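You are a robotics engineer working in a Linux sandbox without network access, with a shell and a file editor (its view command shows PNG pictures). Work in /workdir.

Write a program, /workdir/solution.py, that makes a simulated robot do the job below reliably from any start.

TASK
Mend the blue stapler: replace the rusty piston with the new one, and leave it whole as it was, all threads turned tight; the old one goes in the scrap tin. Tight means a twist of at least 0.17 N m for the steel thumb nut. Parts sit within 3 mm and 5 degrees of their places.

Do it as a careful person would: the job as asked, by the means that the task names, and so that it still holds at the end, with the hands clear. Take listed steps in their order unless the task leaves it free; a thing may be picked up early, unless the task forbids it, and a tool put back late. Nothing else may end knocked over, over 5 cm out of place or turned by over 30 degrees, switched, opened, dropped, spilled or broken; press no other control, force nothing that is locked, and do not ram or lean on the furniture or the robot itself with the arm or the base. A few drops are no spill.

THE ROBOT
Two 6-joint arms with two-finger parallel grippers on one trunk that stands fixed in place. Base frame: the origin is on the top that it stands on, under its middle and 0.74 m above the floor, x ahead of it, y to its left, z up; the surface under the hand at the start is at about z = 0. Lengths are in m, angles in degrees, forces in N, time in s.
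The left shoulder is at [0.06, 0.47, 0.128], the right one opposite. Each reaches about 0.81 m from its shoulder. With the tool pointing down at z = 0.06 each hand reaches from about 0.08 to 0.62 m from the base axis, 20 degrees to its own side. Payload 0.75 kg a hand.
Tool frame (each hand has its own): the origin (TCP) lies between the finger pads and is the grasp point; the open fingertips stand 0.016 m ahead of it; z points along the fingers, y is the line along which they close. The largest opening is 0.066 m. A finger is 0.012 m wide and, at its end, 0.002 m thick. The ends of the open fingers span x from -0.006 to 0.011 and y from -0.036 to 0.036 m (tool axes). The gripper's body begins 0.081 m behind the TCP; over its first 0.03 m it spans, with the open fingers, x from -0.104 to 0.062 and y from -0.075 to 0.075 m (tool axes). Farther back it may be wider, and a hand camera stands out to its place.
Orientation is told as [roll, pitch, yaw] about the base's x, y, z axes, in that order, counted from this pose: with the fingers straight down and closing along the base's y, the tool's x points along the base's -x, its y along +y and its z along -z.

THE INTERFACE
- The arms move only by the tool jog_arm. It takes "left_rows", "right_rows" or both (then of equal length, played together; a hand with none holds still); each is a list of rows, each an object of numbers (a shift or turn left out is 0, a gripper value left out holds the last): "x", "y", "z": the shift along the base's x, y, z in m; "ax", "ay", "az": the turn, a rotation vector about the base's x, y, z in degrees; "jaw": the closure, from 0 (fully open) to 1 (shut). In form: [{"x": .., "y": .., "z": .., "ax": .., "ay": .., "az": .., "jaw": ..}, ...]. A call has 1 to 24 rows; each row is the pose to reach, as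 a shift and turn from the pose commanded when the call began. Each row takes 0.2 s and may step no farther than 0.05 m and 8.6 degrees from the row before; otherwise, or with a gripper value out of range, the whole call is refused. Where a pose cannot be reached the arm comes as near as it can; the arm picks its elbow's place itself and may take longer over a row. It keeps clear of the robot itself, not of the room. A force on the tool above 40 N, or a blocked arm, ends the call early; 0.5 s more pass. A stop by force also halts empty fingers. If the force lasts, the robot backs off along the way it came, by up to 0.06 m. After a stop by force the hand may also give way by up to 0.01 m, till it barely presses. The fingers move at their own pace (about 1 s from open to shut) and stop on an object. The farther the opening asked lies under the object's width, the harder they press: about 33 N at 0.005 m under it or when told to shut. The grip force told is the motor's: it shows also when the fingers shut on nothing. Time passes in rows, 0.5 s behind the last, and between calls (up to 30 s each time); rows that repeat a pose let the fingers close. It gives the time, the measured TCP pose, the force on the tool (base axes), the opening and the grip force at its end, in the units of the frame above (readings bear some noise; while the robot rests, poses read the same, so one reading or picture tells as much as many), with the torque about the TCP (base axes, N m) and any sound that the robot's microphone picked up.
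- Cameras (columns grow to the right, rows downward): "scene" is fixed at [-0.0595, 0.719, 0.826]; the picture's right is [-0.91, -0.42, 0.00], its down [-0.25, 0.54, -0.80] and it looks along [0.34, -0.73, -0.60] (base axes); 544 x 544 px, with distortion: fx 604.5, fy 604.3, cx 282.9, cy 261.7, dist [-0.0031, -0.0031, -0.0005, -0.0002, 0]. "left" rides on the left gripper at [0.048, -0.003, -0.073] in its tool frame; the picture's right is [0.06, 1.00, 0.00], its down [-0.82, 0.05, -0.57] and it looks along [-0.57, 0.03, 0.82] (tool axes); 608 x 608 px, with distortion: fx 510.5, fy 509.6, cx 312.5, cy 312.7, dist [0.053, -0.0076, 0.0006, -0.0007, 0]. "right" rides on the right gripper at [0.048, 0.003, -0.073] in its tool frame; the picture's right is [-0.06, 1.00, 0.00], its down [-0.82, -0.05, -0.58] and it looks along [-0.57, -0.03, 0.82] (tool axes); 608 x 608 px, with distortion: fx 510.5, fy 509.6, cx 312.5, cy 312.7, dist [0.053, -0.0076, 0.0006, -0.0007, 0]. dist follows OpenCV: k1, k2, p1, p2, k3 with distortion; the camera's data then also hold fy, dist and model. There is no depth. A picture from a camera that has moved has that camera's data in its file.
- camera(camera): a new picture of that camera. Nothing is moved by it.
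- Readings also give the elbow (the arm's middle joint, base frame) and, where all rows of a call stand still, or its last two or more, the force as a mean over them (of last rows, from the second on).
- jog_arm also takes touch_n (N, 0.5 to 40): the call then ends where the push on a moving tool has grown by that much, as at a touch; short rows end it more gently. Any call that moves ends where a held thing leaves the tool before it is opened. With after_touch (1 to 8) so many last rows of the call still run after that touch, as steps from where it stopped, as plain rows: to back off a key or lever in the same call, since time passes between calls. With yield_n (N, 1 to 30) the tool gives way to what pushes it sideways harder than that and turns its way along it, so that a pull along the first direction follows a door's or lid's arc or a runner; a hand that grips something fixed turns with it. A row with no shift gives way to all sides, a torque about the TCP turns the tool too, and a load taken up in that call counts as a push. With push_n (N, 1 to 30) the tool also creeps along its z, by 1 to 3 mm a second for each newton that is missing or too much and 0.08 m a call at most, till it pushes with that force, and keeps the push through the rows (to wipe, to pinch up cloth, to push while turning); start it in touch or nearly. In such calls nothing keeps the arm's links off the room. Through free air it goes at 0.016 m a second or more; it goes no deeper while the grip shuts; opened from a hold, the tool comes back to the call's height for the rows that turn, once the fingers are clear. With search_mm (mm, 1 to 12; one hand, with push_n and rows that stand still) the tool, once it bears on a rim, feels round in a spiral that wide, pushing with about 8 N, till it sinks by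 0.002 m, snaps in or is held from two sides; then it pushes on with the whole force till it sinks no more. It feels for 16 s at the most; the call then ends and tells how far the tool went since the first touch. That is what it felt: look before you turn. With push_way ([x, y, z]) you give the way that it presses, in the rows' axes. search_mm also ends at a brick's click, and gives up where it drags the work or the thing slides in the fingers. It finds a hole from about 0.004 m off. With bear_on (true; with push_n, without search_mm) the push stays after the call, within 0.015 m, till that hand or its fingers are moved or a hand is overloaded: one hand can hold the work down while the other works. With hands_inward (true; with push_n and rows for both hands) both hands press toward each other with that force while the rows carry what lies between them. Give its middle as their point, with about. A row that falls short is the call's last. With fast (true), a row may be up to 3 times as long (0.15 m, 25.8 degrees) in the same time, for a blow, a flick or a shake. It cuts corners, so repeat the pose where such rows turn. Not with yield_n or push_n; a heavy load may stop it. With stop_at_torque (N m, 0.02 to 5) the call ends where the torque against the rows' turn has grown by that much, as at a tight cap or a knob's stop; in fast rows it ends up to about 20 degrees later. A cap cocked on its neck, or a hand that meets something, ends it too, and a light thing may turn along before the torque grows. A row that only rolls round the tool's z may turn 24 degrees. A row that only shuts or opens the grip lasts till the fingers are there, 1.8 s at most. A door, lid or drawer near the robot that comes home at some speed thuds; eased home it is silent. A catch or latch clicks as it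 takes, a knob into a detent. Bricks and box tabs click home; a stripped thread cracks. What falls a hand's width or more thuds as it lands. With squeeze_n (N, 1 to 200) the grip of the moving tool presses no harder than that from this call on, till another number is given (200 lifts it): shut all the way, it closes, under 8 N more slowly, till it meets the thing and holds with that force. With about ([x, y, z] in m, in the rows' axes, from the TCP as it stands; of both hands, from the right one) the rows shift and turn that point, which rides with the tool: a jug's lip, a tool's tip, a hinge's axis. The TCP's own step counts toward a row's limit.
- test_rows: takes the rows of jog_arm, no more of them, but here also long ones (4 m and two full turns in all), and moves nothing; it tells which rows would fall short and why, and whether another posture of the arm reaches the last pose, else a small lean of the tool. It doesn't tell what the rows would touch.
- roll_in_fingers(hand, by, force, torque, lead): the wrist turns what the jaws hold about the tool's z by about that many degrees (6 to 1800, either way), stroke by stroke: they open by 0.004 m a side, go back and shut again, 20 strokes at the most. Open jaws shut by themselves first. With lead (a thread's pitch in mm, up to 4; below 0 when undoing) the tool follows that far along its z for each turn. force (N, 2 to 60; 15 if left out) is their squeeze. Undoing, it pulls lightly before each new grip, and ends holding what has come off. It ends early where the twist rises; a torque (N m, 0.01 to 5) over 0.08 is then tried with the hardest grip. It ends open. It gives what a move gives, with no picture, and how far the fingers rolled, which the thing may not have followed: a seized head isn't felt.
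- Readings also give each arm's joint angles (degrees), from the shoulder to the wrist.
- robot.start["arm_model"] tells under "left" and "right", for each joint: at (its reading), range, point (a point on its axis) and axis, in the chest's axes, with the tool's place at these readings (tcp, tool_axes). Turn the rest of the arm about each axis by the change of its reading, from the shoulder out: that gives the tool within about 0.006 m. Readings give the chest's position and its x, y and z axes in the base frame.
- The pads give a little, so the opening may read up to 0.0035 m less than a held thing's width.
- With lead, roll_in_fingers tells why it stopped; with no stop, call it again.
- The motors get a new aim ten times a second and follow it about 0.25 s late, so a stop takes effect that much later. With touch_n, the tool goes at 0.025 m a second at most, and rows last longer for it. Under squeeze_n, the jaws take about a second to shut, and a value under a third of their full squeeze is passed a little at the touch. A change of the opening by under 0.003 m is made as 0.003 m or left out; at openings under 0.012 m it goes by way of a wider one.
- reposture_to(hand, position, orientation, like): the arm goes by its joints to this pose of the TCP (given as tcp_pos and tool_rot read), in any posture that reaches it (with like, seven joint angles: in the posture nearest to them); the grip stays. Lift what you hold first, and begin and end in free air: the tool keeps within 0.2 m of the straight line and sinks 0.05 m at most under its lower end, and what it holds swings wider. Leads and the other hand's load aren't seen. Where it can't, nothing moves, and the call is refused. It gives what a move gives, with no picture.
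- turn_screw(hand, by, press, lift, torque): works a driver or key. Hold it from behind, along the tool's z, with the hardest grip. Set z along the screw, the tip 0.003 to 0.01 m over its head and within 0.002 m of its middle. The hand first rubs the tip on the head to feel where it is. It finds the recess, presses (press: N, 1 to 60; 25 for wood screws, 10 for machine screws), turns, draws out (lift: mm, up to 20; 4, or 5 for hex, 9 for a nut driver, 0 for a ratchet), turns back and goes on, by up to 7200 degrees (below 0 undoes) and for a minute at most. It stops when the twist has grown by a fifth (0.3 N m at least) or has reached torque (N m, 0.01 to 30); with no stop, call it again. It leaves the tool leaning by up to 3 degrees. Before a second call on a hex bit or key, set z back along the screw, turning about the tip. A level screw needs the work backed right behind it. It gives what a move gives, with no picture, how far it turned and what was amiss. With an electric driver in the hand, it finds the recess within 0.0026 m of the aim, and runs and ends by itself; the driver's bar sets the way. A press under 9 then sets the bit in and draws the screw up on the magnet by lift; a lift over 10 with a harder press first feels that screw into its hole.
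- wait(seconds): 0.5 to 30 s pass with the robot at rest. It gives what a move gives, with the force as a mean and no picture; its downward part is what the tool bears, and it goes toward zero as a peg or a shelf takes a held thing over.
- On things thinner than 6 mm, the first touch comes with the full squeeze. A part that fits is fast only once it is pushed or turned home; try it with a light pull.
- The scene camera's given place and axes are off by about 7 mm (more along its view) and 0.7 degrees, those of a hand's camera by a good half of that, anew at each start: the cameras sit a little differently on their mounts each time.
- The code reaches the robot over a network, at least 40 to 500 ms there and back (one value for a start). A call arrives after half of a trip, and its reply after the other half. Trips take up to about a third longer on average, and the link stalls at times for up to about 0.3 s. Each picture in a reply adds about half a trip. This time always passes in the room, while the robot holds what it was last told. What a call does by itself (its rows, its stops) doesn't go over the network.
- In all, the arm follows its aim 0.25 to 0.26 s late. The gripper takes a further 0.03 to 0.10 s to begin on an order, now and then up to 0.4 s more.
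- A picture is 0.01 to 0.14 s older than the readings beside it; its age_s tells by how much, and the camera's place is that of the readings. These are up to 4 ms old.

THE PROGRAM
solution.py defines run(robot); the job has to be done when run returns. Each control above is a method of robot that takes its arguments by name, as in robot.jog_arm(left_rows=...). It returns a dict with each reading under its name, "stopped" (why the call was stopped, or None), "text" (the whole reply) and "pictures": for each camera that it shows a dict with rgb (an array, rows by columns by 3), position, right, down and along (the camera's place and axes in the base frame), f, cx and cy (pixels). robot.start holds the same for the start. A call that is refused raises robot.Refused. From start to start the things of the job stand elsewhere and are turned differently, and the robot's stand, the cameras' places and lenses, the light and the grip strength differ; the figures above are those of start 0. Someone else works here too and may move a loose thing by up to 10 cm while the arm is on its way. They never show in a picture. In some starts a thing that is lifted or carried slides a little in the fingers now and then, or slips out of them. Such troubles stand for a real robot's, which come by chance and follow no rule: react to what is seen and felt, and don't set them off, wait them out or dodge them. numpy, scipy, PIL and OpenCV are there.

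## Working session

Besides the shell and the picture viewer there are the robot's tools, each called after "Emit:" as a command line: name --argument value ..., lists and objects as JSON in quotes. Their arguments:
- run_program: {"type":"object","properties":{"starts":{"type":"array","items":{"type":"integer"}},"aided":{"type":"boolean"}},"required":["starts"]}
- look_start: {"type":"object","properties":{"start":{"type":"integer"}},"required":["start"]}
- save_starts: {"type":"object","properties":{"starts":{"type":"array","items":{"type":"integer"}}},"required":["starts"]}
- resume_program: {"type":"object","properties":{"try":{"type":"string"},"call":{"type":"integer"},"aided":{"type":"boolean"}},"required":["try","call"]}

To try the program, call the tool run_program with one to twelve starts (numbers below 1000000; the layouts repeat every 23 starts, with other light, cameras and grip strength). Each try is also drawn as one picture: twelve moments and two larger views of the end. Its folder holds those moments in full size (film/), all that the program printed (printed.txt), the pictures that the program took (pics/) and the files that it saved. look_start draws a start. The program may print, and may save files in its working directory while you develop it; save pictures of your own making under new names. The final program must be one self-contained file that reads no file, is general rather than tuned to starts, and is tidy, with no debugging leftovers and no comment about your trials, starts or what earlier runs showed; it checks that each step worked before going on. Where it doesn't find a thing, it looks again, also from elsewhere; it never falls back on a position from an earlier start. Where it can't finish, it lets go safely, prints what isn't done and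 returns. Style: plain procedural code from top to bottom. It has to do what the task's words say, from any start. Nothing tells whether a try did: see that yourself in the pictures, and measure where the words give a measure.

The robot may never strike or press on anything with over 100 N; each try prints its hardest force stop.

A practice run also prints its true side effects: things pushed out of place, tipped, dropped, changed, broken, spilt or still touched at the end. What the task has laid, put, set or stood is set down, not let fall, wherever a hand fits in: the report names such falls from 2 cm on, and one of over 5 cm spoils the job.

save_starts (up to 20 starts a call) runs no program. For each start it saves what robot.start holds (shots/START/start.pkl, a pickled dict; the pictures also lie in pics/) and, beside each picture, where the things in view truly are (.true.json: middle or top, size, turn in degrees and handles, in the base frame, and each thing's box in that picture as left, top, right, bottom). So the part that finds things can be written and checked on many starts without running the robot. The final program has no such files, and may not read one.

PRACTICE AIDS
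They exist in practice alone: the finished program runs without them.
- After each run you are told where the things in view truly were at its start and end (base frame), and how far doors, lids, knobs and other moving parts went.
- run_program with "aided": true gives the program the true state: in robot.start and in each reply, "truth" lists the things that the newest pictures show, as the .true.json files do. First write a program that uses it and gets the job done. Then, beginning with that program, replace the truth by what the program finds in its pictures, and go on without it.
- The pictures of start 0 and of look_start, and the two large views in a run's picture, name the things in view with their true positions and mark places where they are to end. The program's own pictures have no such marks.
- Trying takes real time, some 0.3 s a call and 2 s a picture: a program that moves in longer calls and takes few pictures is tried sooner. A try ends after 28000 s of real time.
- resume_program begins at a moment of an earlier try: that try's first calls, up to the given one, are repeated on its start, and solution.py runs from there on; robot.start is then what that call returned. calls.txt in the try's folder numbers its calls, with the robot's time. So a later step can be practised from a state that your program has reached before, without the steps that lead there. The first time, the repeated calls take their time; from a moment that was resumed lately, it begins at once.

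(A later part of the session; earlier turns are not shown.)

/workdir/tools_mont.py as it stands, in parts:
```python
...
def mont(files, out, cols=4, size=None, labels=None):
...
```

```bash
cd /workdir; cat src/40_arm.py src/45_move.py
```

```text
# ---------------------------------------------------------------- the arm's geometry

JOINTS = [0, 1, 3, 4, 5, 6]
# The calibration: joint zeros, camera mount, what those two miss nearby, the board,
# the stapler's play on it, and how far each part is off its seat (x, y, yaw, z).
ZEROS, MOUNT, NEARBY, PLACE, PLAY = (slice(a, b) for a, b in ((0, 6), (6, 12), (12, 18), (18, 21), (21, 24)))
OFF = {name: slice(24 + 4 * k, 28 + 4 * k) for k, name in enumerate(PARTS)}
DOUBT = np.array([1.2, 0.7, 0.7, 2.2, 1.0, 2.5, 3, 3, 7, 0.5, 0.5, 0.5, 0.7, 0.7, 0.7, 0.15, 0.15, 0.15,
                  12, 12, 1.2, 0.3, 0.3, 0.15] + 2 * [0.05, 0.05, 0, 0.05] + 4 * [0.2, 0.2, 0.3, 0.05])


def learn_arm(start):
    model = start["arm_model"]["right"]
    chest = pose(1000 * np.array(start["chest position"]), np.array(start["chest axes"]).T)
    S["rest"] = np.array(model["at"])[JOINTS]
    S["limits"] = np.array(model["range"])[JOINTS]
    S["pivots"] = apply(chest, 1000 * np.array(model["point"])[JOINTS])
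    S["axes"] = unit(np.array(model["axis"])[JOINTS] @ chest[:3, :3].T)
    axes = Rotation.from_matrix(chest[:3, :3] @ np.array(model["tool_axes"]).T).as_matrix()
    S["tool"] = pose(apply(chest, 1000 * np.array(model["tcp"])), axes)
    S["mount"] = inverse(S["tool"]) @ camera_pose(start["pictures"]["right"])
    S["x"], S["spread"] = np.zeros(len(DOUBT)), np.diag(DOUBT ** 2)
    S["q"] = S["aim"] = S["rest"].copy()
    S["seen from"] = S["tool"]
    S["width"] = 1000 * start["right_width"]


def chain(q):
    """The tool's pose at these joint angles, with each joint's pivot and axis."""
    link, pivots, axes = np.eye(4), [], []
    for pivot, axis, angle in zip(S["pivots"], S["axes"], q - S["rest"]):
        pivots.append(apply(link, pivot))
        axes.append(link[:3, :3] @ axis)
        about = turn(axis * angle)
        link = link @ pose(pivot - about @ pivot, about)
    return link @ S["tool"], np.array(pivots), np.array(axes)


def angles_for(goal, q):
    """The joint angles near q that bring the tool to a pose, and by how much they miss it."""
    change = np.zeros(6)
    for _ in range(40):
        q = q + change
        tool, pivots, axes = chain(q)
        error = np.r_[goal[:3, 3] - tool[:3, 3], 3 * turn_of(goal @ inverse(tool))]
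        if np.linalg.norm(error) < 0.002:
            break
        slope = np.c_[np.radians(np.cross(axes, tool[:3, 3] - pivots)), 3 * axes].T
        change = np.linalg.solve(slope.T @ slope + 0.002 * np.eye(6), slope.T @ error)
        change *= min(1, 20 / np.abs(change).max())
    return q, np.linalg.norm(error)


def hand(x=None, q=None):
    """Where the tool truly is."""
    x = S["x"] if x is None else x
    tool = chain((S["q"] if q is None else q) + x[ZEROS])[0]
    return pose(tool[:3, 3] + x[NEARBY][:3], turn(x[NEARBY][3:]) @ tool[:3, :3])


def readings_for(goal, q=None):
    """The joint readings at which the tool truly has this pose, and by how much they miss it."""
    x = S["x"]
    goal = pose(goal[:3, 3] - x[NEARBY][:3], turn(-x[NEARBY][3:]) @ goal[:3, :3])
    q, miss = angles_for(goal, (S["q"] if q is None else q) + x[ZEROS])
    return q - x[ZEROS], miss


def lens(x=None):
    """The hand camera's true pose in the tool's frame."""
    return S["mount"] @ small((S["x"] if x is None else x)[MOUNT])


def board(x=None):
    return flat(*(S["x"] if x is None else x)[PLACE])


def stapler(x=None):
    return board(x) @ flat(*(S["x"] if x is None else x)[PLAY])


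def toward(place):
    """The heading from the shoulder to a place."""
    way = np.array(place) - S["pivots"][1]
    return np.degrees(np.arctan2(way[1], way[0]))


def seated(name, x=None):
    """A part's pose on the stapler. A nut counts as turned so that the hand comes straight from the shoulder."""
    place = stapler(x) @ pose(PARTS[name]["seat"]) @ flat(*(S["x"] if x is None else x)[OFF[name]])
    return pose(place[:3, 3], turn((0, 0, toward(place[:3, 3]) - 90))) if name in NUTS else place


def proud(name):
    """How far a part on the stapler stands above its seat."""
    return S["x"][OFF[name]][3]


def loosen(part, doubt):
    """Allow for a change in a part of the calibration."""
    S["spread"][part, part] += np.diag(np.square(doubt))


def forget(name, height, doubt):
    """Begin anew with a part's place on the stapler."""
    S["x"][OFF[name]] = 0, 0, 0, height
    S["spread"][OFF[name], :] = S["spread"][:, OFF[name]] = 0
    loosen(OFF[name], doubt)


def fingers(x=None):
    """The poses of the two fingers in the camera's frame."""
    return [inverse(lens(x)) @ pose((0, side * S["width"] / 2, 0)) for side in (-1, 1)]


# ---------------------------------------------------------------- moving

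# A joint comes to rest short of its aim by what it gives under the load and by its friction.
GIVE = np.array([0.0, -1.3, -0.3, 0.0, 0.0, 0.0])
DRAG = np.array([0.13, 0.95, 0.3, 0.1, 0.15, 0.17])
READY = np.array([55.0, 15.0, 70.0, 0.0, 95.0, 0.0])  # a posture with the hand over the board
ROW = ("x", "y", "z", "ax", "ay", "az")
TIP = 16.5  # from the grasp point to the fingertips


def note(reply):
    """Take in the readings of a reply, and make sure that a held part is still there."""
    axes = Rotation.from_euler("xyz", reply["right_tool_rot"], degrees=True).as_matrix() @ tool_axes(0)
    read = pose(1000 * np.array(reply["right_tcp_pos"]), axes)
    S["q"] = angles_for(read, np.array(reply["right_joint angles"])[JOINTS])[0]
    S["width"] = 1000 * reply["right_width"]
    S["twist"] = -np.array(reply["right_ft_torque"]) @ axes[:, 2]
    if reply["stopped"]:
        S["aim"], S["unsure"] = S["q"].copy(), True
    if S["held"] and S["width"] < PARTS[S["held"]]["width"] - 6:
        name, S["held"], S["aim"], S["unsure"] = S["held"], None, S["q"] + S["give"], True
        raise Astray(f"the {name} slipped out of the fingers")
    return reply


def commanded():
    return chain(S["aim"])[0]


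def restate():
    """Tell the robot its aim outright, where it is not sure that both have the same one."""
    if S["unsure"]:
        aim, S["unsure"] = commanded(), False
        angles = Rotation.from_matrix(aim[:3, :3] @ tool_axes(0)).as_euler("xyz", degrees=True)
        note(S["robot"].reposture_to(hand="right", position=(aim[:3, 3] / 1000).tolist(), orientation=angles.tolist(),
                                     like=np.insert(S["q"], 2, 0).tolist()))


def between(start, end, step=30.0, angle=7.0):
    """Evenly spaced poses on the straight way to end."""
    shift, about = end[:3, 3] - start[:3, 3], turn_of(end @ inverse(start))
    count = int(max(np.linalg.norm(shift) / step, np.linalg.norm(about) / angle)) + 1
    return [pose(start[:3, 3] + shift * k / count, turn(about * k / count) @ start[:3, :3]) for k in range(1, count + 1)]


def jog(poses, opening=None, **options):
    """One call through poses as the motors read them, with the jaws at an opening."""
    start = commanded()
    steps = [np.r_[(p[:3, 3] - start[:3, 3]) / 1000, turn_of(p @ inverse(start))] for p in poses]
    rows = [dict(zip(ROW, step.tolist())) for step in steps]
    if opening is not None:
        rows = [dict(row, jaw=float(np.clip(1 - opening / 66, 0, 1))) for row in rows]
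    reply = S["robot"].jog_arm(right_rows=rows, **options)
    for p in poses:
        S["aim"] = angles_for(p, S["aim"])[0]
    return note(reply)


def play(poses, opening=None, **options):
    """Go through poses in as many rows and calls as it takes, unless something stops the arm."""
    poses = [p for a, b in zip([commanded()] + poses, poses) for p in between(a, b, 45, 8)]
    for first in range(0, len(poses), 24):
        reply = jog(poses[first:first + 24], opening, **options)
        if reply["stopped"]:
            break
    return reply


def jaws(opening, **options):
    return jog([commanded()], opening, **options)


def pause(seconds=0.5):
    return note(S["robot"].wait(seconds=seconds))


def allowed(q):
    return ((q > S["limits"][:, 0] + 1) & (q < S["limits"][:, 1] - 1)).all()


def angles_along(goal):
    """The joint readings for a goal and the way that each joint turns last when going straight there."""
    q, way = S["q"], np.zeros(6)
    for place in between(hand(), goal):
        before, (q, miss) = q, readings_for(place, q)
        way = np.clip(way + (q - before) / 0.3, -1, 1)
    if miss > 1 or not allowed(q):
        raise Unfinished("a place is out of reach")
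    return q, way


def move(goal, opening=None, step=30.0):
    """Go straight to a true pose."""
    restate()
    q, way = angles_along(goal)
    end = chain(q + S["give"] + way * DRAG)[0]
    if play(between(commanded(), end, step) + [end], opening)["stopped"]:
        pause(1)
        raise Unfinished("the arm was stopped on its way")


def settle(goal, across=0.9, high=1.5, point=(0, 0, TIP)):
    """Work against the joints' friction till a point of the tool is where a goal puts it."""
    restate()
    for count in range(12):
        error, twist = apply(goal, point) - apply(hand(), point), turn_of(goal @ inverse(hand()))
        ease = max(1, count / 5)
        if np.hypot(*error[:2]) < ease * across and abs(error[2]) < ease * high and np.linalg.norm(twist) < ease * 1.6:
            return
        tool, pivots, axes = chain(S["q"])
        slope = np.c_[np.radians(np.cross(axes, apply(tool, point) - pivots)), axes].T
        weight = np.array([1, 1, 0.5 / high, 0.7, 0.7, 0.7])
        cost = np.array([0.1, 0.1 if abs(error[2]) > high else 30, 0.4, 0.2, 0.1, 0.1])
        slope = slope * weight[:, None]
        need = np.linalg.solve(slope.T @ slope + np.diag(cost ** 2), slope.T @ (weight * np.r_[error, twist]))
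        way, wanted = np.clip(need / 0.08, -1, 1), S["q"] + need
        play(2 * [chain(wanted + S["give"] + way * DRAG)[0]])
        S["give"] = S["give"] + np.clip(wanted - S["q"], -0.5, 0.5) * np.array([0.3, 0.8, 0.25, 0.3, 0.25, 0.3])
        S["give"] = np.clip(S["give"], GIVE - DRAG - 0.4, GIVE + DRAG + 0.4)


def roll(by, rise=0.0, **options):
    """Turn the tool about its own axis, while the hand rises a little."""
    start, count = commanded(), int(abs(by) / 23) + 1
    steps = np.outer(np.arange(1, count + 1) / count, np.r_[0, 0, rise / 1000, start[:3, 2] * by])
    reply = S["robot"].jog_arm(right_rows=[dict(zip(ROW, step.tolist())) for step in steps], **options)
    S["aim"] = angles_for(shifted(start @ flat(0, 0, by), rise * UP), S["aim"] + by * np.eye(6)[5])[0]
    return note(reply)


def circle(radius, point):
    """Swing a point of the tool once round a small level circle, by the two joints that do that most exactly."""
    tool, pivots, axes = chain(S["q"])
    slope = np.radians(np.cross(axes, apply(tool, point) - pivots)).T[:2] * (1, 0, 0, 0, 1, 0)
    ring = rim(radius, 0, step=radius)[:, :2] @ np.linalg.pinv(slope).T
    play([chain(S["aim"] + change)[0] for change in ring] + [commanded()])


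def tipped(place, axes):
    """The tool's pose with its fingertips at a place."""
    return pose(np.array(place) - TIP * axes[:, 2], axes)


def tips(tool):
    return apply(tool, (0, 0, TIP))


def easy(goal):
    """Whether the arm reaches a pose with its elbow well bent."""
    q, miss = readings_for(goal, READY)
    return miss < 0.1 and q[2] > 28 and allowed(q)


def eased(goal):
    """A pose, leaned about the fingertips as little as it takes to reach it with ease."""
    axis = turn((0, 0, toward(tips(goal)))) @ (0, -1, 0)
    for lean in range(50):
        leaned = tipped(tips(goal), turn(lean * axis) @ goal[:3, :3])
        if easy(leaned):
            return leaned
    raise Unfinished("a place is out of reach")


def travel(goal, opening=None):
    """Go to a pose by way of a height that clears the stapler."""
    level = 238 if S["held"] and "piston" in S["held"] else 222
    if np.linalg.norm((tips(goal) - tips(hand()))[:2]) > 12:
        for tool in hand(), goal:
            if tips(tool)[2] < level - 8:
                move(eased(shifted(tool, (level - tips(tool)[2]) * UP)))
    move(goal, opening)
```

```bash
cd /workdir; cat src/50_see.py src/60_steps.py
```

```text
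# ---------------------------------------------------------------- seeing

def plan_view(picture, camera, z, xs, ys):
    """The picture laid onto the plane at height z: colours and whether they are in view; rows run along x."""
    points = np.stack(np.broadcast_arrays(xs[:, None], ys[None, :], z), -1)
    local = apply(inverse(camera), points)
    spots = pixels(picture, local)
    return read_at(picture["rgb"].astype(np.float32), spots), inside(picture, spots, 1) & (local[..., 2] > 20)


def within(points, corners, margin=0.0):
    return ((points >= corners.min(0) - margin) & (points <= corners.max(0) + margin)).all(-1)


def find_board(picture, camera):
    """Place and heading of the brown board with the dark stapler on it, or None."""
    step, half = 6.0, 76
    xs, ys = np.arange(-400, 1100, step), np.arange(-950, 950, step)
    colours, seen = plan_view(picture, camera, BOARD_TOP, xs, ys)
    warmth = (colours[..., 0] - colours[..., 2]) / (colours.sum(-1) + 30)
    brown = np.float32(np.clip((warmth - 0.04) / 0.1, -1, 1) * seen)
    grid = np.stack(np.meshgrid(*2 * [step * np.arange(-half, half + 1)], indexing="ij"), -1)
    best = (0.3, None)
    for yaw in np.arange(-180, 180, 2.0):
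        local = grid @ turn((0, 0, yaw))[:2, :2]
        pattern = 2.0 * within(local, BOARD_PLAN) - within(local, BOARD_PLAN, 40) - 3.0 * within(local, PLATE_PLAN)
        score = cv2.matchTemplate(brown, np.float32(pattern / np.abs(pattern).sum()), cv2.TM_CCORR)
        row, column = np.unravel_index(score.argmax(), score.shape)
        if score.max() > best[0]:
            best = (score.max(), np.array([xs[row + half], ys[column + half], yaw]))
    if best[1] is None:
        return None
    return match(picture, [BOARD, STAPLER], lambda n: 2 * [inverse(camera @ small(n[3:])) @ flat(*n[:3])],
                 np.r_[best[1], np.zeros(6)], np.diag(np.array([9, 9, 1.5, 4, 4, 6, 0.4, 0.4, 0.4]) ** 2))[0][:3]


def snapshot():
    """A picture of the hand camera with the arm at rest. What was known of the nearby error fades with the way gone."""
    pause()
    picture = S["robot"].camera(camera="right")["pictures"]["right"]
    drift()
    return picture


def drift():
    way = inverse(S["seen from"]) @ chain(S["q"])[0]
    kept = np.ones(len(DOUBT))
    kept[NEARBY] = np.exp(-np.linalg.norm(way[:3, 3]) / 150 - np.linalg.norm(turn_of(way)) / 40 - 0.02)
    S["x"], S["seen from"] = S["x"] * kept, chain(S["q"])[0]
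    S["spread"] = S["spread"] * np.outer(kept, kept) + np.diag((1 - kept ** 2) * DOUBT ** 2)


def eye(x=None):
    """What takes places in the base frame to the hand camera's frame."""
    return inverse(hand(x) @ lens(x))


def fixtures(x=None):
    """The things whose places belong to the calibration, by name, as shapes with their poses."""
    found = {"board": (BOARD, board(x)), "stapler": (STAPLER, stapler(x))}
    return found | {name: (PARTS[name]["shape"], seated(name, x)) for name in S["on"]}


def screens():
    """The fingers and what they hold, as they hide things from the hand camera."""
    held = [(PARTS[S["held"]]["shape"], inverse(lens()) @ S["in hand"])] if S["held"] else []
    return list(zip(FINGER_BODIES, fingers())) + held


def fit_fingers(picture):
    S["x"], S["spread"], share, _ = match(picture, FINGER_EDGES, fingers, S["x"], S["spread"])
    return share.min() > 0.5


def fit_fixtures(picture):
    """Improve the calibration by a picture, and note which things were seen where they should be."""
    def places_at(x):
        view = eye(x)
        return [view @ place for _, place in fixtures(x).values()]

    forms = [form for form, _ in fixtures().values()]
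    x, spread, share, amount = match(picture, forms, places_at, S["x"], S["spread"], screens())
    S["seen"] = []
    if amount.sum() > 20 and share @ amount > 0.5 * amount.sum():
        S["x"], S["spread"] = x, spread
        S["seen"] = [name for name, a, b in zip(fixtures(), share, amount) if a > 0.55 and b > 8]


def fit_held(picture):
    """Find out how the held part lies in the fingers; it may have slid along them or turned about their pads."""
    pads = pose((0, 0, 10))
    for doubt in 1, 3:
        def places_at(n):
            return [inverse(lens()) @ pads @ small(n) @ inverse(pads) @ S["in hand"]]

        spread = np.diag(np.square([2 * doubt, 0.5, 2 * doubt, 0.7, 4 * doubt, 1]))
        numbers, _, share, _ = match(picture, [PARTS[S["held"]]["shape"]], places_at, np.zeros(6), spread, screens()[:2])
        if share[0] > 0.6:
            S["in hand"] = lens() @ places_at(numbers)[0]
            S["seen"].append(S["held"])
            return


def fit_lying(picture, name, place, doubt=3.0):
    """Look for a loose thing near a place on the board; tells whether it is there."""
    form, view = TIN if name == "tin" else PARTS[name]["shape"], eye() @ board() @ place
    blockers = screens() + [(solid, eye() @ where) for solid, where in fixtures().values()]
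    numbers, _, share, amount = match(picture, [form], lambda n: [view @ flat(*n)], np.zeros(4),
                                      np.diag(np.square([doubt, doubt, doubt, 0.3])), blockers)
    if share[0] < 0.65 or amount[0] < 12:
        return False
    S["lying"][name] = place @ flat(*numbers[:2], numbers[2] if name in ("tin", "cover") else 0)
    return True


def look():
    """Take a picture and bring the calibration and the held part's place up to date."""
    picture = snapshot()
    fit_fixtures(picture)
    if S["held"]:
        fit_held(picture)
    return picture


# ---------------------------------------------------------------- taking and putting

PARKING = {"valve": (-120, -175), "near nut": (-120, -120), "far nut": (-120, -70), "cover": (-120, 20)}


def over_stapler(x, y, z, yaw, lean):
    return eased(stapler() @ pose((x, y, z), tool_axes(yaw, lean)))


def survey():
    """Find the board and calibrate the arm by looking at it from several sides."""
    picture = S["robot"].start["pictures"]["scene"]
    S["x"][PLACE] = find_board(picture, camera_pose(picture))
    restate()
    picture = snapshot()
    fit_fingers(picture)
    fit_fixtures(picture)
    missing = {"board", "cover", *NUTS}
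    for view in (-30, -130, 310, 0, 10), (-20, -70, 270, 60, 15), (0, -30, 250, 90, 18), (-20, -34, 250, 20, 0):
        move(over_stapler(*view))
        look()
        missing -= set(S["seen"])
    if missing:
        raise Unfinished("the stapler was not found")


def where(name):
    return seated(name) if name in S["on"] else board() @ S["lying"][name]


def grip_on(name, place, aside=-1.5):
    """The tool's pose for holding a part at a place. The wrist leans back as far as it must at the part's seat."""
    part = PARTS[name]
    top = seated(name)
    top[2, 3] = max(part["entry"], HEAD_TOP) + 6
    for lean in np.arange(18 if name == "new piston" else 0, 40, 0.5):
        grip = tipped(part["tips"] * UP, tool_axes(90, lean)) @ pose((aside, 0, 0))
        if easy(top @ grip):
            return place @ grip
    raise Unfinished(f"the seat of the {name} is out of reach")


def shut(name, squeeze):
    """Close the fingers on a part, with the arm at ease."""
    rest = chain(S["q"] + S["give"] + (0, 0.6, 0, 0, 0, 0))[0]
    play([commanded(), rest], 0, squeeze_n=squeeze)
    if abs(S["width"] - PARTS[name]["width"]) > 3:
        jaws(PARTS[name]["opening"])
        raise Astray(f"the fingers missed the {name}")


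def confirm(name):
    """Look whether a part is where it is thought to be."""
    picture = look()
    if name not in S["on"] and not fit_lying(picture, name, S["lying"][name]):
        raise Astray(f"the {name} is not where it was")


def come_to(name, aside=-1.5):
    """Bring the open fingers round a part."""
    grip = grip_on(name, where(name), aside)
    above = 212 - tips(grip)[2] if name in S["on"] else 35
    travel(eased(shifted(grip, above * UP)), PARTS[name]["opening"])
    confirm(name)
    move(grip_on(name, where(name), aside), step=8)
    confirm(name)
    settle(grip_on(name, where(name), aside))


def foot():
    """The pose of the held part."""
    return hand() @ S["in hand"]


def holding(place):
    """The tool's pose that puts the held part at a place."""
    return place @ inverse(S["in hand"])


def lift(name):
    """Grip a part and raise it clear of what guides it; tells whether it came along."""
    part, place = PARTS[name], where(name)
    shut(name, part["squeeze"])
    was_on = name in S["on"]
    S["held"], S["in hand"] = name, inverse(hand()) @ place
    S["on"] = [other for other in S["on"] if other != name]
    S["lying"].pop(name, None)
    clear = max(part["entry"], HEAD_TOP) if was_on else BLOCK_TOP if "piston" in name else BOARD_TOP
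    move(shifted(hand(), (clear + (10 if was_on else 20) - place[2, 3]) * UP), step=6)
    look()
    return foot()[2, 3] > clear + 1


def release(name):
    """Open the fingers and draw them up and off."""
    S["held"] = None
    jaws(PARTS[name]["opening"])
    move(shifted(hand(), 25 * UP), step=10)


def park(name):
    """Set the held part down on the board."""
    place = flat(*PARKING[name], 0, BOARD_TOP)
    travel(holding(shifted(board() @ place, 20 * UP)))
    look()
    for beyond in 5, 9, 13:
        move(holding(shifted(board() @ place, -beyond * UP)), step=8)
        if foot()[2, 3] < BOARD_TOP + 2:
            break
    S["lying"][name] = flat(*apply(inverse(board()), foot()[:3, 3])[:2], 0, BOARD_TOP)
    release(name)
    confirm(name)


def scrap():
    """Lay the held piston into the tin: its blade touches down first, then it leans over between slack fingers."""
    tin = board() @ S["lying"]["tin"]
    travel(tin @ pose((0, 10, 140), tool_axes(90, -30)))
    picture = look()
    if not fit_lying(picture, "tin", S["lying"]["tin"]):
        raise Unfinished("the tin is not where it was")
    tin = board() @ S["lying"]["tin"]
    blade = apply(tin, (0, -38, 4))
    touch = shifted(hand(), blade - foot()[:3, 3])
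    move(shifted(touch, -3 * UP), step=12)
    jaws(0, squeeze_n=5)
    S["held"] = None
    arm = apply(touch, (1.5, 0, 9.5)) - blade
    upright = np.degrees(np.arccos(unit(arm)[2]))
    for angle in 45, 55, 65, 72:
        move(shifted(touch, 0.96 * turn(tin[:3, 0] * (upright - angle)) @ arm - arm), step=6)
    jaws(26)
    move(shifted(hand(), tin[:3, :3] @ (0, 10, 70)))
    look()


def sink(place):
    """Lower the held part to a place, circling where it sticks; tells whether it got there."""
    radius = 1.5
    while foot()[2, 3] > place[2, 3] + 1.2 and radius < 6:
        before = foot()[2, 3]
        move(holding(shifted(place, max(before - place[2, 3] - 14, -5) * UP)), step=4)
        if foot()[2, 3] > max(before - 4, place[2, 3] + 1.2):
            circle(radius, S["in hand"][:3, 3])
            radius += 1
    return foot()[2, 3] < place[2, 3] + 2.5


def put_in(name):
    """Bring the held part into its seat; a nut only onto the end of its thread."""
    part, height = PARTS[name], THREAD if name in NUTS else 0
    forget(name, height, np.zeros(4))
    if name == "valve":
        S["x"][OFF[name]][:2] = S["x"][OFF["new piston"]][:2]

    def level(z):
        return shifted(seated(name), (z - seated(name)[2, 3]) * UP)

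    clear = max(part["entry"], HEAD_TOP)
    if "piston" in name:
        travel(eased(holding(shifted(level(clear + 11), -70 * stapler()[:3, 0]))))
        move(eased(holding(level(clear + 11))))
    else:
        travel(eased(holding(level(clear + 16))))
    loosen(PLAY, (0.3, 0.3, 0.2))
    for _ in range(4):
        look()
        move(holding(level(part["entry"] + 8)), step=8)
        look()
        settle(holding(level(part["entry"] + 4)), 0.8, 2.5, S["in hand"][:3, 3])
        if sink(seated(name)):
            break
        move(holding(level(part["entry"] + 10)), step=8)
    else:
        raise Unfinished(f"the {name} would not go in")
    S["on"].append(name)
    release(name)
    forget(name, height, (0.3, 0.3, 0, 1) if name in NUTS else (0.7, 0.7, 1, 1))
    loosen(PLAY, (0.5, 0.5, 0.2))
    look()


# ---------------------------------------------------------------- the nuts

def regrip(name, angle, squeeze):
    """Take a new grip on a nut, with the wrist rolled to an angle."""
    if S["width"] < 30:
        jaws(PARTS[name]["opening"])
    restate()
    roll(angle - S["aim"][5])
    loosen(PLAY, (0.5, 0.5, 0.2))
    look()
    q = readings_for(grip_on(name, seated(name), 0))[0]
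    settle(hand(q=np.r_[q[:5], S["q"][5]]), 1.4, 2)
    shut(name, squeeze)


def stroke(name, way, **options):
    """Turn a nut by one sweep of the wrist: way is 1 to screw it on and -1 to undo it."""
    regrip(name, -165 * way, 200 if way < 0 and proud(name) < 0.4 else 17)
    before = S["q"][5]
    reply = roll(330 * way, -0.9 * way, **options)
    S["x"][OFF[name]][3] = np.clip(proud(name) - (S["q"][5] - before) / 360, 0, THREAD)
    loosen(OFF[name], (0, 0, 0, 0.4))
    return reply


def unscrew(name):
    come_to(name, 0)
    for count in range(12):
        stroke(name, -1)
        if count >= 6 and proud(name) > THREAD - 0.7:
            break
    jaws(PARTS[name]["opening"])
    roll(-S["aim"][5])
    loosen(PLAY, (0.5, 0.5, 0.2))
    look()
    settle(grip_on(name, seated(name)))
    if not lift(name):
        raise Unfinished(f"the {name} would not come off")


def tighten(name):
    """Turn a nut in small steps with the hardest grip, till two steps in a row took enough twist."""
    held = 0
    for _ in range(4):
        regrip(name, -20, 200)
        twist = 0
        for _ in range(6):
            roll(3)
            held, twist = max(held, min(twist, S["twist"])), S["twist"]
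            if held > 0.28:
                break
        jaws(PARTS[name]["opening"])
        if held > 0.28:
            break
    return held > 0.22


def screw_on(name):
    come_to(name, 0)
    for _ in range(12):
        if stroke(name, 1, stop_at_torque=0.15)["stopped"] and proud(name) < 1:
            break
    tighten(name)
    move(eased(shifted(hand(), 25 * UP)), step=10)
    roll(-S["aim"][5])
    look()


# ---------------------------------------------------------------- the job

def begin(robot):
    S.update({"robot": robot, "on": ["old piston", "valve", "cover", *NUTS], "held": None, "lying": {},
              "give": GIVE, "unsure": True})
    learn_arm(robot.start)
    survey()
    S["lying"] = {"tin": flat(-95, -285, 0, BOARD_TOP), "new piston": flat(*HOLES[0], 0, 20)}


def take_off(name):
    if name in NUTS:
        unscrew(name)
    else:
        come_to(name)
        if not lift(name):
            raise Unfinished(f"the {name} would not come off")
    if name == "old piston":
        move(eased(shifted(hand(), -70 * stapler()[:3, 0])))
        scrap()
    else:
        park(name)


def put_on(name):
    come_to(name)
    lift(name)
    put_in(name)
    if name in NUTS:
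        screw_on(name)


STEPS = ([(take_off, name) for name in (*NUTS, "cover", "valve", "old piston")]
         + [(put_on, name) for name in ("new piston", "valve", "cover", *NUTS[::-1])])


def run(robot):
    begin(robot)
    for step, name in STEPS:
        step(name)
```

```bash
cd /workdir; for f in dev/core.py dev/harness.py dev/common.py dev/full.py dev/build.py dev/ed.py dev/tr.py solution.py; do echo "=== $f"; cat $f; done; ls runs
```

```text
=== dev/core.py
import sys,pickle,time,glob,os,json
sys.path.insert(0,'/workdir/dev'); sys.path.insert(0,'/workdir')
import build
from tools_mont import mont
exec(compile(build.source(),'core_src','exec'))
np.set_printoptions(precision=2,suppress=True,linewidth=200)
def overlay(picture,forms,places,blockers=(),im=None,scale=1):
    if im is None:
        im=picture['rgb'][...,::-1].copy()
        if scale!=1: im=cv2.resize(im,None,fx=scale,fy=scale,interpolation=cv2.INTER_CUBIC)
    owner,pts,spots,normal,w=samples(picture,forms,places,list(blockers))
    if len(spots):
        off,found=edge_offsets(picture,spots,normal,2)
        for u,o,f in zip(spots,off,found):
            cv2.circle(im,tuple(int(a) for a in np.round(((u+.5)*scale-.5)*16)),16,(0,255,0) if f and abs(o)<1.2 else (0,0,255),-1,cv2.LINE_AA,4)
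    return im
def wire(picture,things,im,col=(255,255,0),scale=1):
    for form,place in things:
        for planes,pts in form['solids']:
            P=apply(place,pts); P=P[P[:,2]>3]
            if len(P)<3: continue
            h=cv2.convexHull((pixels(picture,P).clip(-3000,3000)*scale).astype(np.int32)); cv2.polylines(im,[h],True,col,1)
    return im
=== dev/harness.py
import core, pickle, copy, numpy as np, traceback
from core import S
LOG=[];CALLS=[]
class Logged:
    def __init__(s,robot,n=0,quiet=False): s._r=robot; s.n=n; s.start=robot.start; s.Refused=robot.Refused; s.last=robot.start; s.quiet=quiet; s.truth=None
    def __getattr__(s,name):
        f=getattr(s._r,name)
        def g(**kw):
            s.n+=1
            r=f(**kw)
            CALLS.append(dict(n=s.n,name=name,kw=kw,r={k:v for k,v in r.items() if k!='pictures'},aim=S.get('aim',np.zeros(6)).copy()))
            if name=='camera':
                s.truth=r.get('truth')
                LOG.append(dict(n=s.n,pic={k:v for k,v in r['pictures'][kw['camera']].items()},cam=kw['camera'],truth=r.get('truth'),S=state(),r=s.last))
            else:
                if 'right_tcp_pos' in r: s.last={k:v for k,v in r.items() if k!='pictures'}
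                extra=[l for l in r['text'].split('\n') if not l.startswith(('left_','right_','chest','clock')) and 'joints allow' not in l and l.strip()]
                if extra and not s.quiet: print('   !',s.n,name,r.get('clock'),extra)
            return r
        return g
def state(): return copy.deepcopy({k:v for k,v in S.items() if k!='robot'})
def checkpoint(name):
    pickle.dump((state(),S['robot'].n),open(f'ck_{name}.pkl','wb')); print('CHECKPOINT',name,S['robot'].n)
def restore(robot,run,name):
    st,n=pickle.load(open(f'/workdir/runs/{run}/ck_{name}.pkl','rb')); S.update(st); S['robot']=Logged(robot,n)
def dump(): pickle.dump(LOG,open('log.pkl','wb')); pickle.dump(CALLS,open('calls.pkl','wb'))
def tell(tag=''):
    r=S['robot'].last; h=core.inverse(core.stapler())@core.hand()
    print(tag,'#%d t%.0f'%(S['robot'].n,r['clock']),'p',h[:3,3].round(1),'tilt',np.degrees(h[:2,2]).round(1),'yaw %.1f'%core.wrapped(core.heading(h)+180),'w %.1f g %.1f'%(S['width'],r['right_gripper_force']),'F',r['right_force'],'M',r['right_ft_torque'],'lead',(S['aim']-S['q']).round(2),'q',S['q'].round(1))
def truths(*names):
    for o in S['robot'].truth or []:
        if any(n in o['name'] for n in names): print('    T',o['name'],o.get('centre'),o.get('yaw'),o.get('tilt'),o.get('size'))
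def restore_log(robot,run,n):
    e=[e for e in pickle.load(open(f'/workdir/runs/{run}/log.pkl','rb')) if e['n']==n][0]
    S.update(e['S']); S['robot']=Logged(robot,n); S['robot'].last=e['r']
=== dev/common.py
"""Wraps the real source with logging, for practice runs."""
import core, harness, functools, traceback
from core import *
from harness import *
DEPTH=[0]
def clock(): return S['robot'].last.get('clock',0)
def say(*a): print('#%d t%.0f'%(S['robot'].n,clock()),' '*DEPTH[0],*a)
def brief(a): return ' '.join(str(x) if isinstance(x,(str,int)) else '%.1f'%x if isinstance(x,float) else '' for x in a)
def watch(name,after=None,before=False):
    f=getattr(core,name)
    @functools.wraps(f)
    def g(*a,**k):
        if before: say('>',name,brief(a))
        n0=S['robot'].n if 'robot' in S else 0
        DEPTH[0]+=before
        try: r=f(*a,**k)
        finally: DEPTH[0]-=before
        if after: after(r,a,k,n0)
        return r
    setattr(core,name,g); globals()[name]=g
def state_line():
    h=inverse(stapler())@hand(); r=S['robot'].last
    s='tips %s lean %s w %.1f'%(core.tips(h).round(1),np.degrees(h[:2,2]).round(1),S['width'])
    if S['held']:
        w=h@S['in hand']; s='foot %s tilt %s yaw %.1f w %.1f'%(w[:3,3].round(1),np.degrees(w[:2,2]).round(1),heading(w),S['width'])
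    return s+' F %s'%r.get('right_force')
LAST=[]
def a_match(r,a,k,n0): LAST.append((r[0],r[2],r[3]))
def a_fix(r,a,k,n0):
    _,sh,am=LAST[-1]; LAST.clear()
    say('fit',' '.join('%s:%.2f/%d'%(n[:5].replace(' ',''),s,m) for n,s,m in zip(fixtures(),sh,am) if m>0),'OK' if S['seen'] else 'FAILED','play',S['x'][PLAY].round(1),'proud',' '.join('%.1f'%proud(n) for n in S['on']))
def a_held(r,a,k,n0):
    say('held',S['held'],[(n.round(1),s.round(2)[0],int(m[0])) for n,s,m in LAST],state_line()); LAST.clear()
    truths({'old piston':'rusty','new piston':'new p','near nut':'nut','far nut':'nut'}.get(S['held'],S['held']))
def a_lying(r,a,k,n0):
    n,s,m=LAST[-1]; LAST.clear(); say('lying',a[1],r,n.round(1),s.round(2),m.round(), (board()@S['lying'][a[1]])[:3,3].round(1) if r else '')
def a_settle(r,a,k,n0):
    pt=a[3] if len(a)>3 else (0,0,16.5); say('settled in',S['robot'].n-n0,'err',(apply(hand(),pt)-apply(a[0],pt)).round(1),'give',S['give'].round(1))
def a_state(tag): return lambda r,a,k,n0: say(tag,brief(a),'' if isinstance(r,dict) or r is None else r,state_line())
def a_roll(r,a,k,n0):
    if S['width']<30: say('roll %.0f'%a[0],'q6 %.1f lead %.2f twist %.2f'%(S['q'][5],(S['aim']-S['q'])[5],S['twist']),state_line())
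def a_move(r,a,k,n0):
    if k.get('step',30)<=6: say('moved',state_line())
watch('match',a_match); watch('fit_fixtures',a_fix); watch('fit_held',a_held); watch('fit_lying',a_lying); watch('settle',a_settle)
watch('roll',a_roll); watch('move',a_move)
for n in ('shut','circle'): watch(n,a_state(n))
for n in ('come_to','lift','park','scrap','put_in','sink','unscrew','screw_on','tighten','release'): watch(n,a_state('< '+n),True)
def steps(first=0,last=99):
    for k,(step,name) in enumerate(core.STEPS):
        if first<=k<=last:
            say('=====',step.__name__,name); step(name); checkpoint('s%d'%k)
def guarded(f):
    try: f()
    except Exception: traceback.print_exc(file=sys.stdout)
    finally: dump()
=== dev/full.py
import sys; sys.path.insert(0,'/workdir/dev')
from common import *
def run(robot):
    def go():
        begin(Logged(robot)); checkpoint('begin'); steps()
    guarded(go)
=== dev/build.py
import glob
def source(upto='99'):
    return ''.join(open(f).read() for f in sorted(glob.glob('/workdir/src/*.py')) if f.split('/')[-1][:2]<=upto)
if __name__=='__main__':
    open('/workdir/solution.py','w').write(source().rstrip()+'\n')
=== dev/ed.py
def sub(path, old, new):
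    path=path if path.startswith('/') else '/workdir/'+path
    s=open(path).read(); assert s.count(old)==1,(path,old,s.count(old)); open(path,'w').write(s.replace(old,new))
=== dev/tr.py
import sys,pickle
run=sys.argv[1]; key=sys.argv[2]; lo=int(sys.argv[3]); hi=int(sys.argv[4])
for e in pickle.load(open(f'/workdir/runs/{run}/log.pkl','rb')):
    if lo<=e['n']<=hi:
        print(e['n'],[(o['name'][:12],o.get('centre'),o.get('yaw'),o.get('tilt')) for o in e['truth'] or [] if any(k in o['name'] for k in key.split(',')) and 'centre' in o])
=== solution.py
import sys; sys.path.insert(0,'/workdir/dev')
from common import *
def run(robot):
    def go():
        begin(Logged(robot)); checkpoint('begin')
        try: steps()
        except Unfinished as e:
            say('ASTRAY',e,state_line()); traceback.print_exc(file=sys.stdout); checkpoint('astray')
            if S['held']: return
            jaws(66); look(); truths('nut','valve','cover','piston','tin')
            S['robot'].camera(camera='scene')
            for v in ((-110,-220,225,90,-25),(-110,-60,225,90,-25),(-110,80,225,90,-10),(60,40,225,60,0),(70,-80,225,45,-10),(60,-220,225,30,-25)):
                travel(over_stapler(*v)); look()
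            truths('nut','valve','cover','piston','tin')
    guarded(go)
003_start0
004_start0
004_start13
005_start1
006_start2
007_start0
008_start0
008_start13
008_start5
009_start0
010_start0
011_start0
012_start0
012_start5
012_start7
013_start0
014_start0
015_start0
015_start13
016_start13
017_start0
018_start0
019_start0
020_start0
021_start0
022_start0
023_start0
024_start13
024_start5
025_start13
025_start5
026_start101
026_start102
026_start103
026_start104
026_start105
026_start106
026_start107
026_start108
026_start109
026_start110
026_start111
026_start112
```

```bash
cd /workdir; cat tools_mont.py; ls runs/026_start109 runs/026_start109/pics | head -50; ls shots | head -30; ls shots/0 shots/0/pics
```

```text
import sys, cv2, numpy as np
def mont(files, out, cols=4, size=None, labels=None):
    ims=[]
    for i,f in enumerate(files):
        im=cv2.imread(f) if isinstance(f,str) else f.copy()
        if size: im=cv2.resize(im,(size,size),interpolation=cv2.INTER_AREA if size<im.shape[0] else cv2.INTER_CUBIC)
        lab=labels[i] if labels else (f[-28:] if isinstance(f,str) else str(i))
        cv2.putText(im,lab,(4,14),0,0.45,(0,255,255),1)
        ims.append(im)
    h=max(i.shape[0] for i in ims); w=max(i.shape[1] for i in ims)
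    rows=(len(ims)+cols-1)//cols
    M=np.zeros((rows*h,cols*w,3),np.uint8)
    for i,im in enumerate(ims):
        M[i//cols*h:i//cols*h+im.shape[0], i%cols*w:i%cols*w+im.shape[1]]=im
    cv2.imwrite(out,M)
if __name__=='__main__':
    mont(sys.argv[4:],sys.argv[1],int(sys.argv[2]),int(sys.argv[3]) or None)
runs/026_start109:
calls.pkl
calls.txt
ck_astray.pkl
ck_begin.pkl
ck_s0.pkl
ck_s1.pkl
ck_s2.pkl
ck_s3.pkl
ck_s4.pkl
ck_s5.pkl
ck_s6.pkl
ck_s7.pkl
ck_s8.pkl
film
film.png
log.pkl
pics
printed.txt
solution.py

runs/026_start109/pics:
000_left.json
000_left.png
000_right.json
000_right.png
000_scene.json
000_scene.png
003_right.json
003_right.png
007_right.json
007_right.png
011_right.json
011_right.png
014_right.json
014_right.png
018_right.json
018_right.png
023_right.json
023_right.png
026_right.json
026_right.png
032_right.json
032_right.png
040_right.json
040_right.png
049_right.json
049_right.png
057_right.json
057_right.png
0
1
10
11
12
13
14
15
16
17
18
19
2
20
21
22
3
4
5
6
7
8
9
shots/0:
pics
start.pkl

shots/0/pics:
000_left.json
000_left.png
000_left.true.json
000_right.json
000_right.png
000_right.true.json
000_scene.json
000_scene.png
000_scene.true.json
```

View /workdir/start0/pics/000_scene.png

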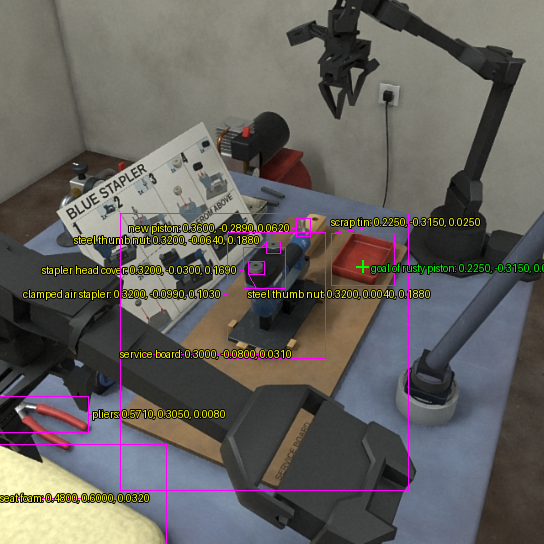

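```bash
cd /workdir; ls runs/026_start109/pics | tail -18; python3 - <<'E'
import glob
from tools_mont import mont
for s in (109,112,107):
    f=sorted(glob.glob(f'runs/026_start{s}/pics/*.png'))[-9:]
    mont(f,f'tmp/search{s}.png',3,500)
E
tail -30 runs/026_start109/printed.txt
```

```text
514_right.json
514_right.png
517_right.json
517_right.png
518_scene.json
518_scene.png
523_right.json
523_right.png
528_right.json
528_right.png
533_right.json
533_right.png
538_right.json
538_right.png
543_right.json
543_right.png
548_right.json
548_right.png
  File "solution.py", line 6, in go
    try: steps()
         ~~~~~^^
  File "/workdir/dev/common.py", line 51, in steps
    say('=====',step.__name__,name); step(name); checkpoint('s%d'%k)
                                     ~~~~^^^^^^
  File "core_src", line 1054, in put_on
  File "/workdir/dev/common.py", line 16, in g
    try: r=f(*a,**k)
           ~^^^^^^^^
  File "core_src", line 842, in come_to
  File "core_src", line 834, in confirm
core.Astray: the near nut is not where it was
CHECKPOINT astray 464
#467 t684  fit board:1.00/71 stapl:0.50/36 OK play [-0.9 -0.8  1.1] proud 0.3 -0.6 0.1 0.2
    T new piston [0.369, -0.03, 0.132] -90.0 0 [0.031, 0.031, 0.084]
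    T stapler head cover [0.369, -0.032, 0.169] -89.0 0 [0.09, 0.052, 0.024]
    T steel thumb nut [0.368, 0.003, 0.188] 83.0 0 [0.025, 0.025, 0.014]
    T steel thumb nut [0.272, -0.219, 0.019] 85.0 0 [0.025, 0.025, 0.014]
    T scrap tin None -90.0 None [0.128, 0.088]
    T scrap tin [0.275, -0.315, 0.025] -90.0 0 [0.14, 0.1, 0.025]
#473 t691  fit board:1.00/103 stapl:0.59/37 OK play [-0.9 -0.8  1.1] proud 0.3 -0.6 0.1 0.2
#478 t697  fit board:0.97/95 stapl:0.53/55 OK play [-0.9 -0.8  1.1] proud 0.3 -0.6 0.1 0.2
#483 t703  fit board:1.00/66 OK play [-0.9 -0.8  1.1] proud 0.3 -0.6 0.1 0.3
#488 t709  fit board:1.00/32 cover:0.50/14 farn:0.94/14 OK play [-0.9 -0.8  1.1] proud 0.3 -0.6 0.1 0.3
#493 t715  fit board:1.00/59 stapl:0.71/31 cover:0.93/11 OK play [-0.9 -0.9  1.1] proud 0.3 -0.6 0.1 0.3
#498 t721  fit board:0.99/178 stapl:0.35/26 OK play [-0.9 -0.9  1.1] proud 0.3 -0.6 0.1 0.3
    T stapler head cover [0.369, -0.032, 0.169] -89.0 0 [0.09, 0.052, 0.024]
    T steel thumb nut [0.368, 0.003, 0.188] 83.0 0 [0.025, 0.025, 0.014]
    T scrap tin [0.275, -0.315, 0.025] -90.0 0 [0.14, 0.1, 0.025]
```

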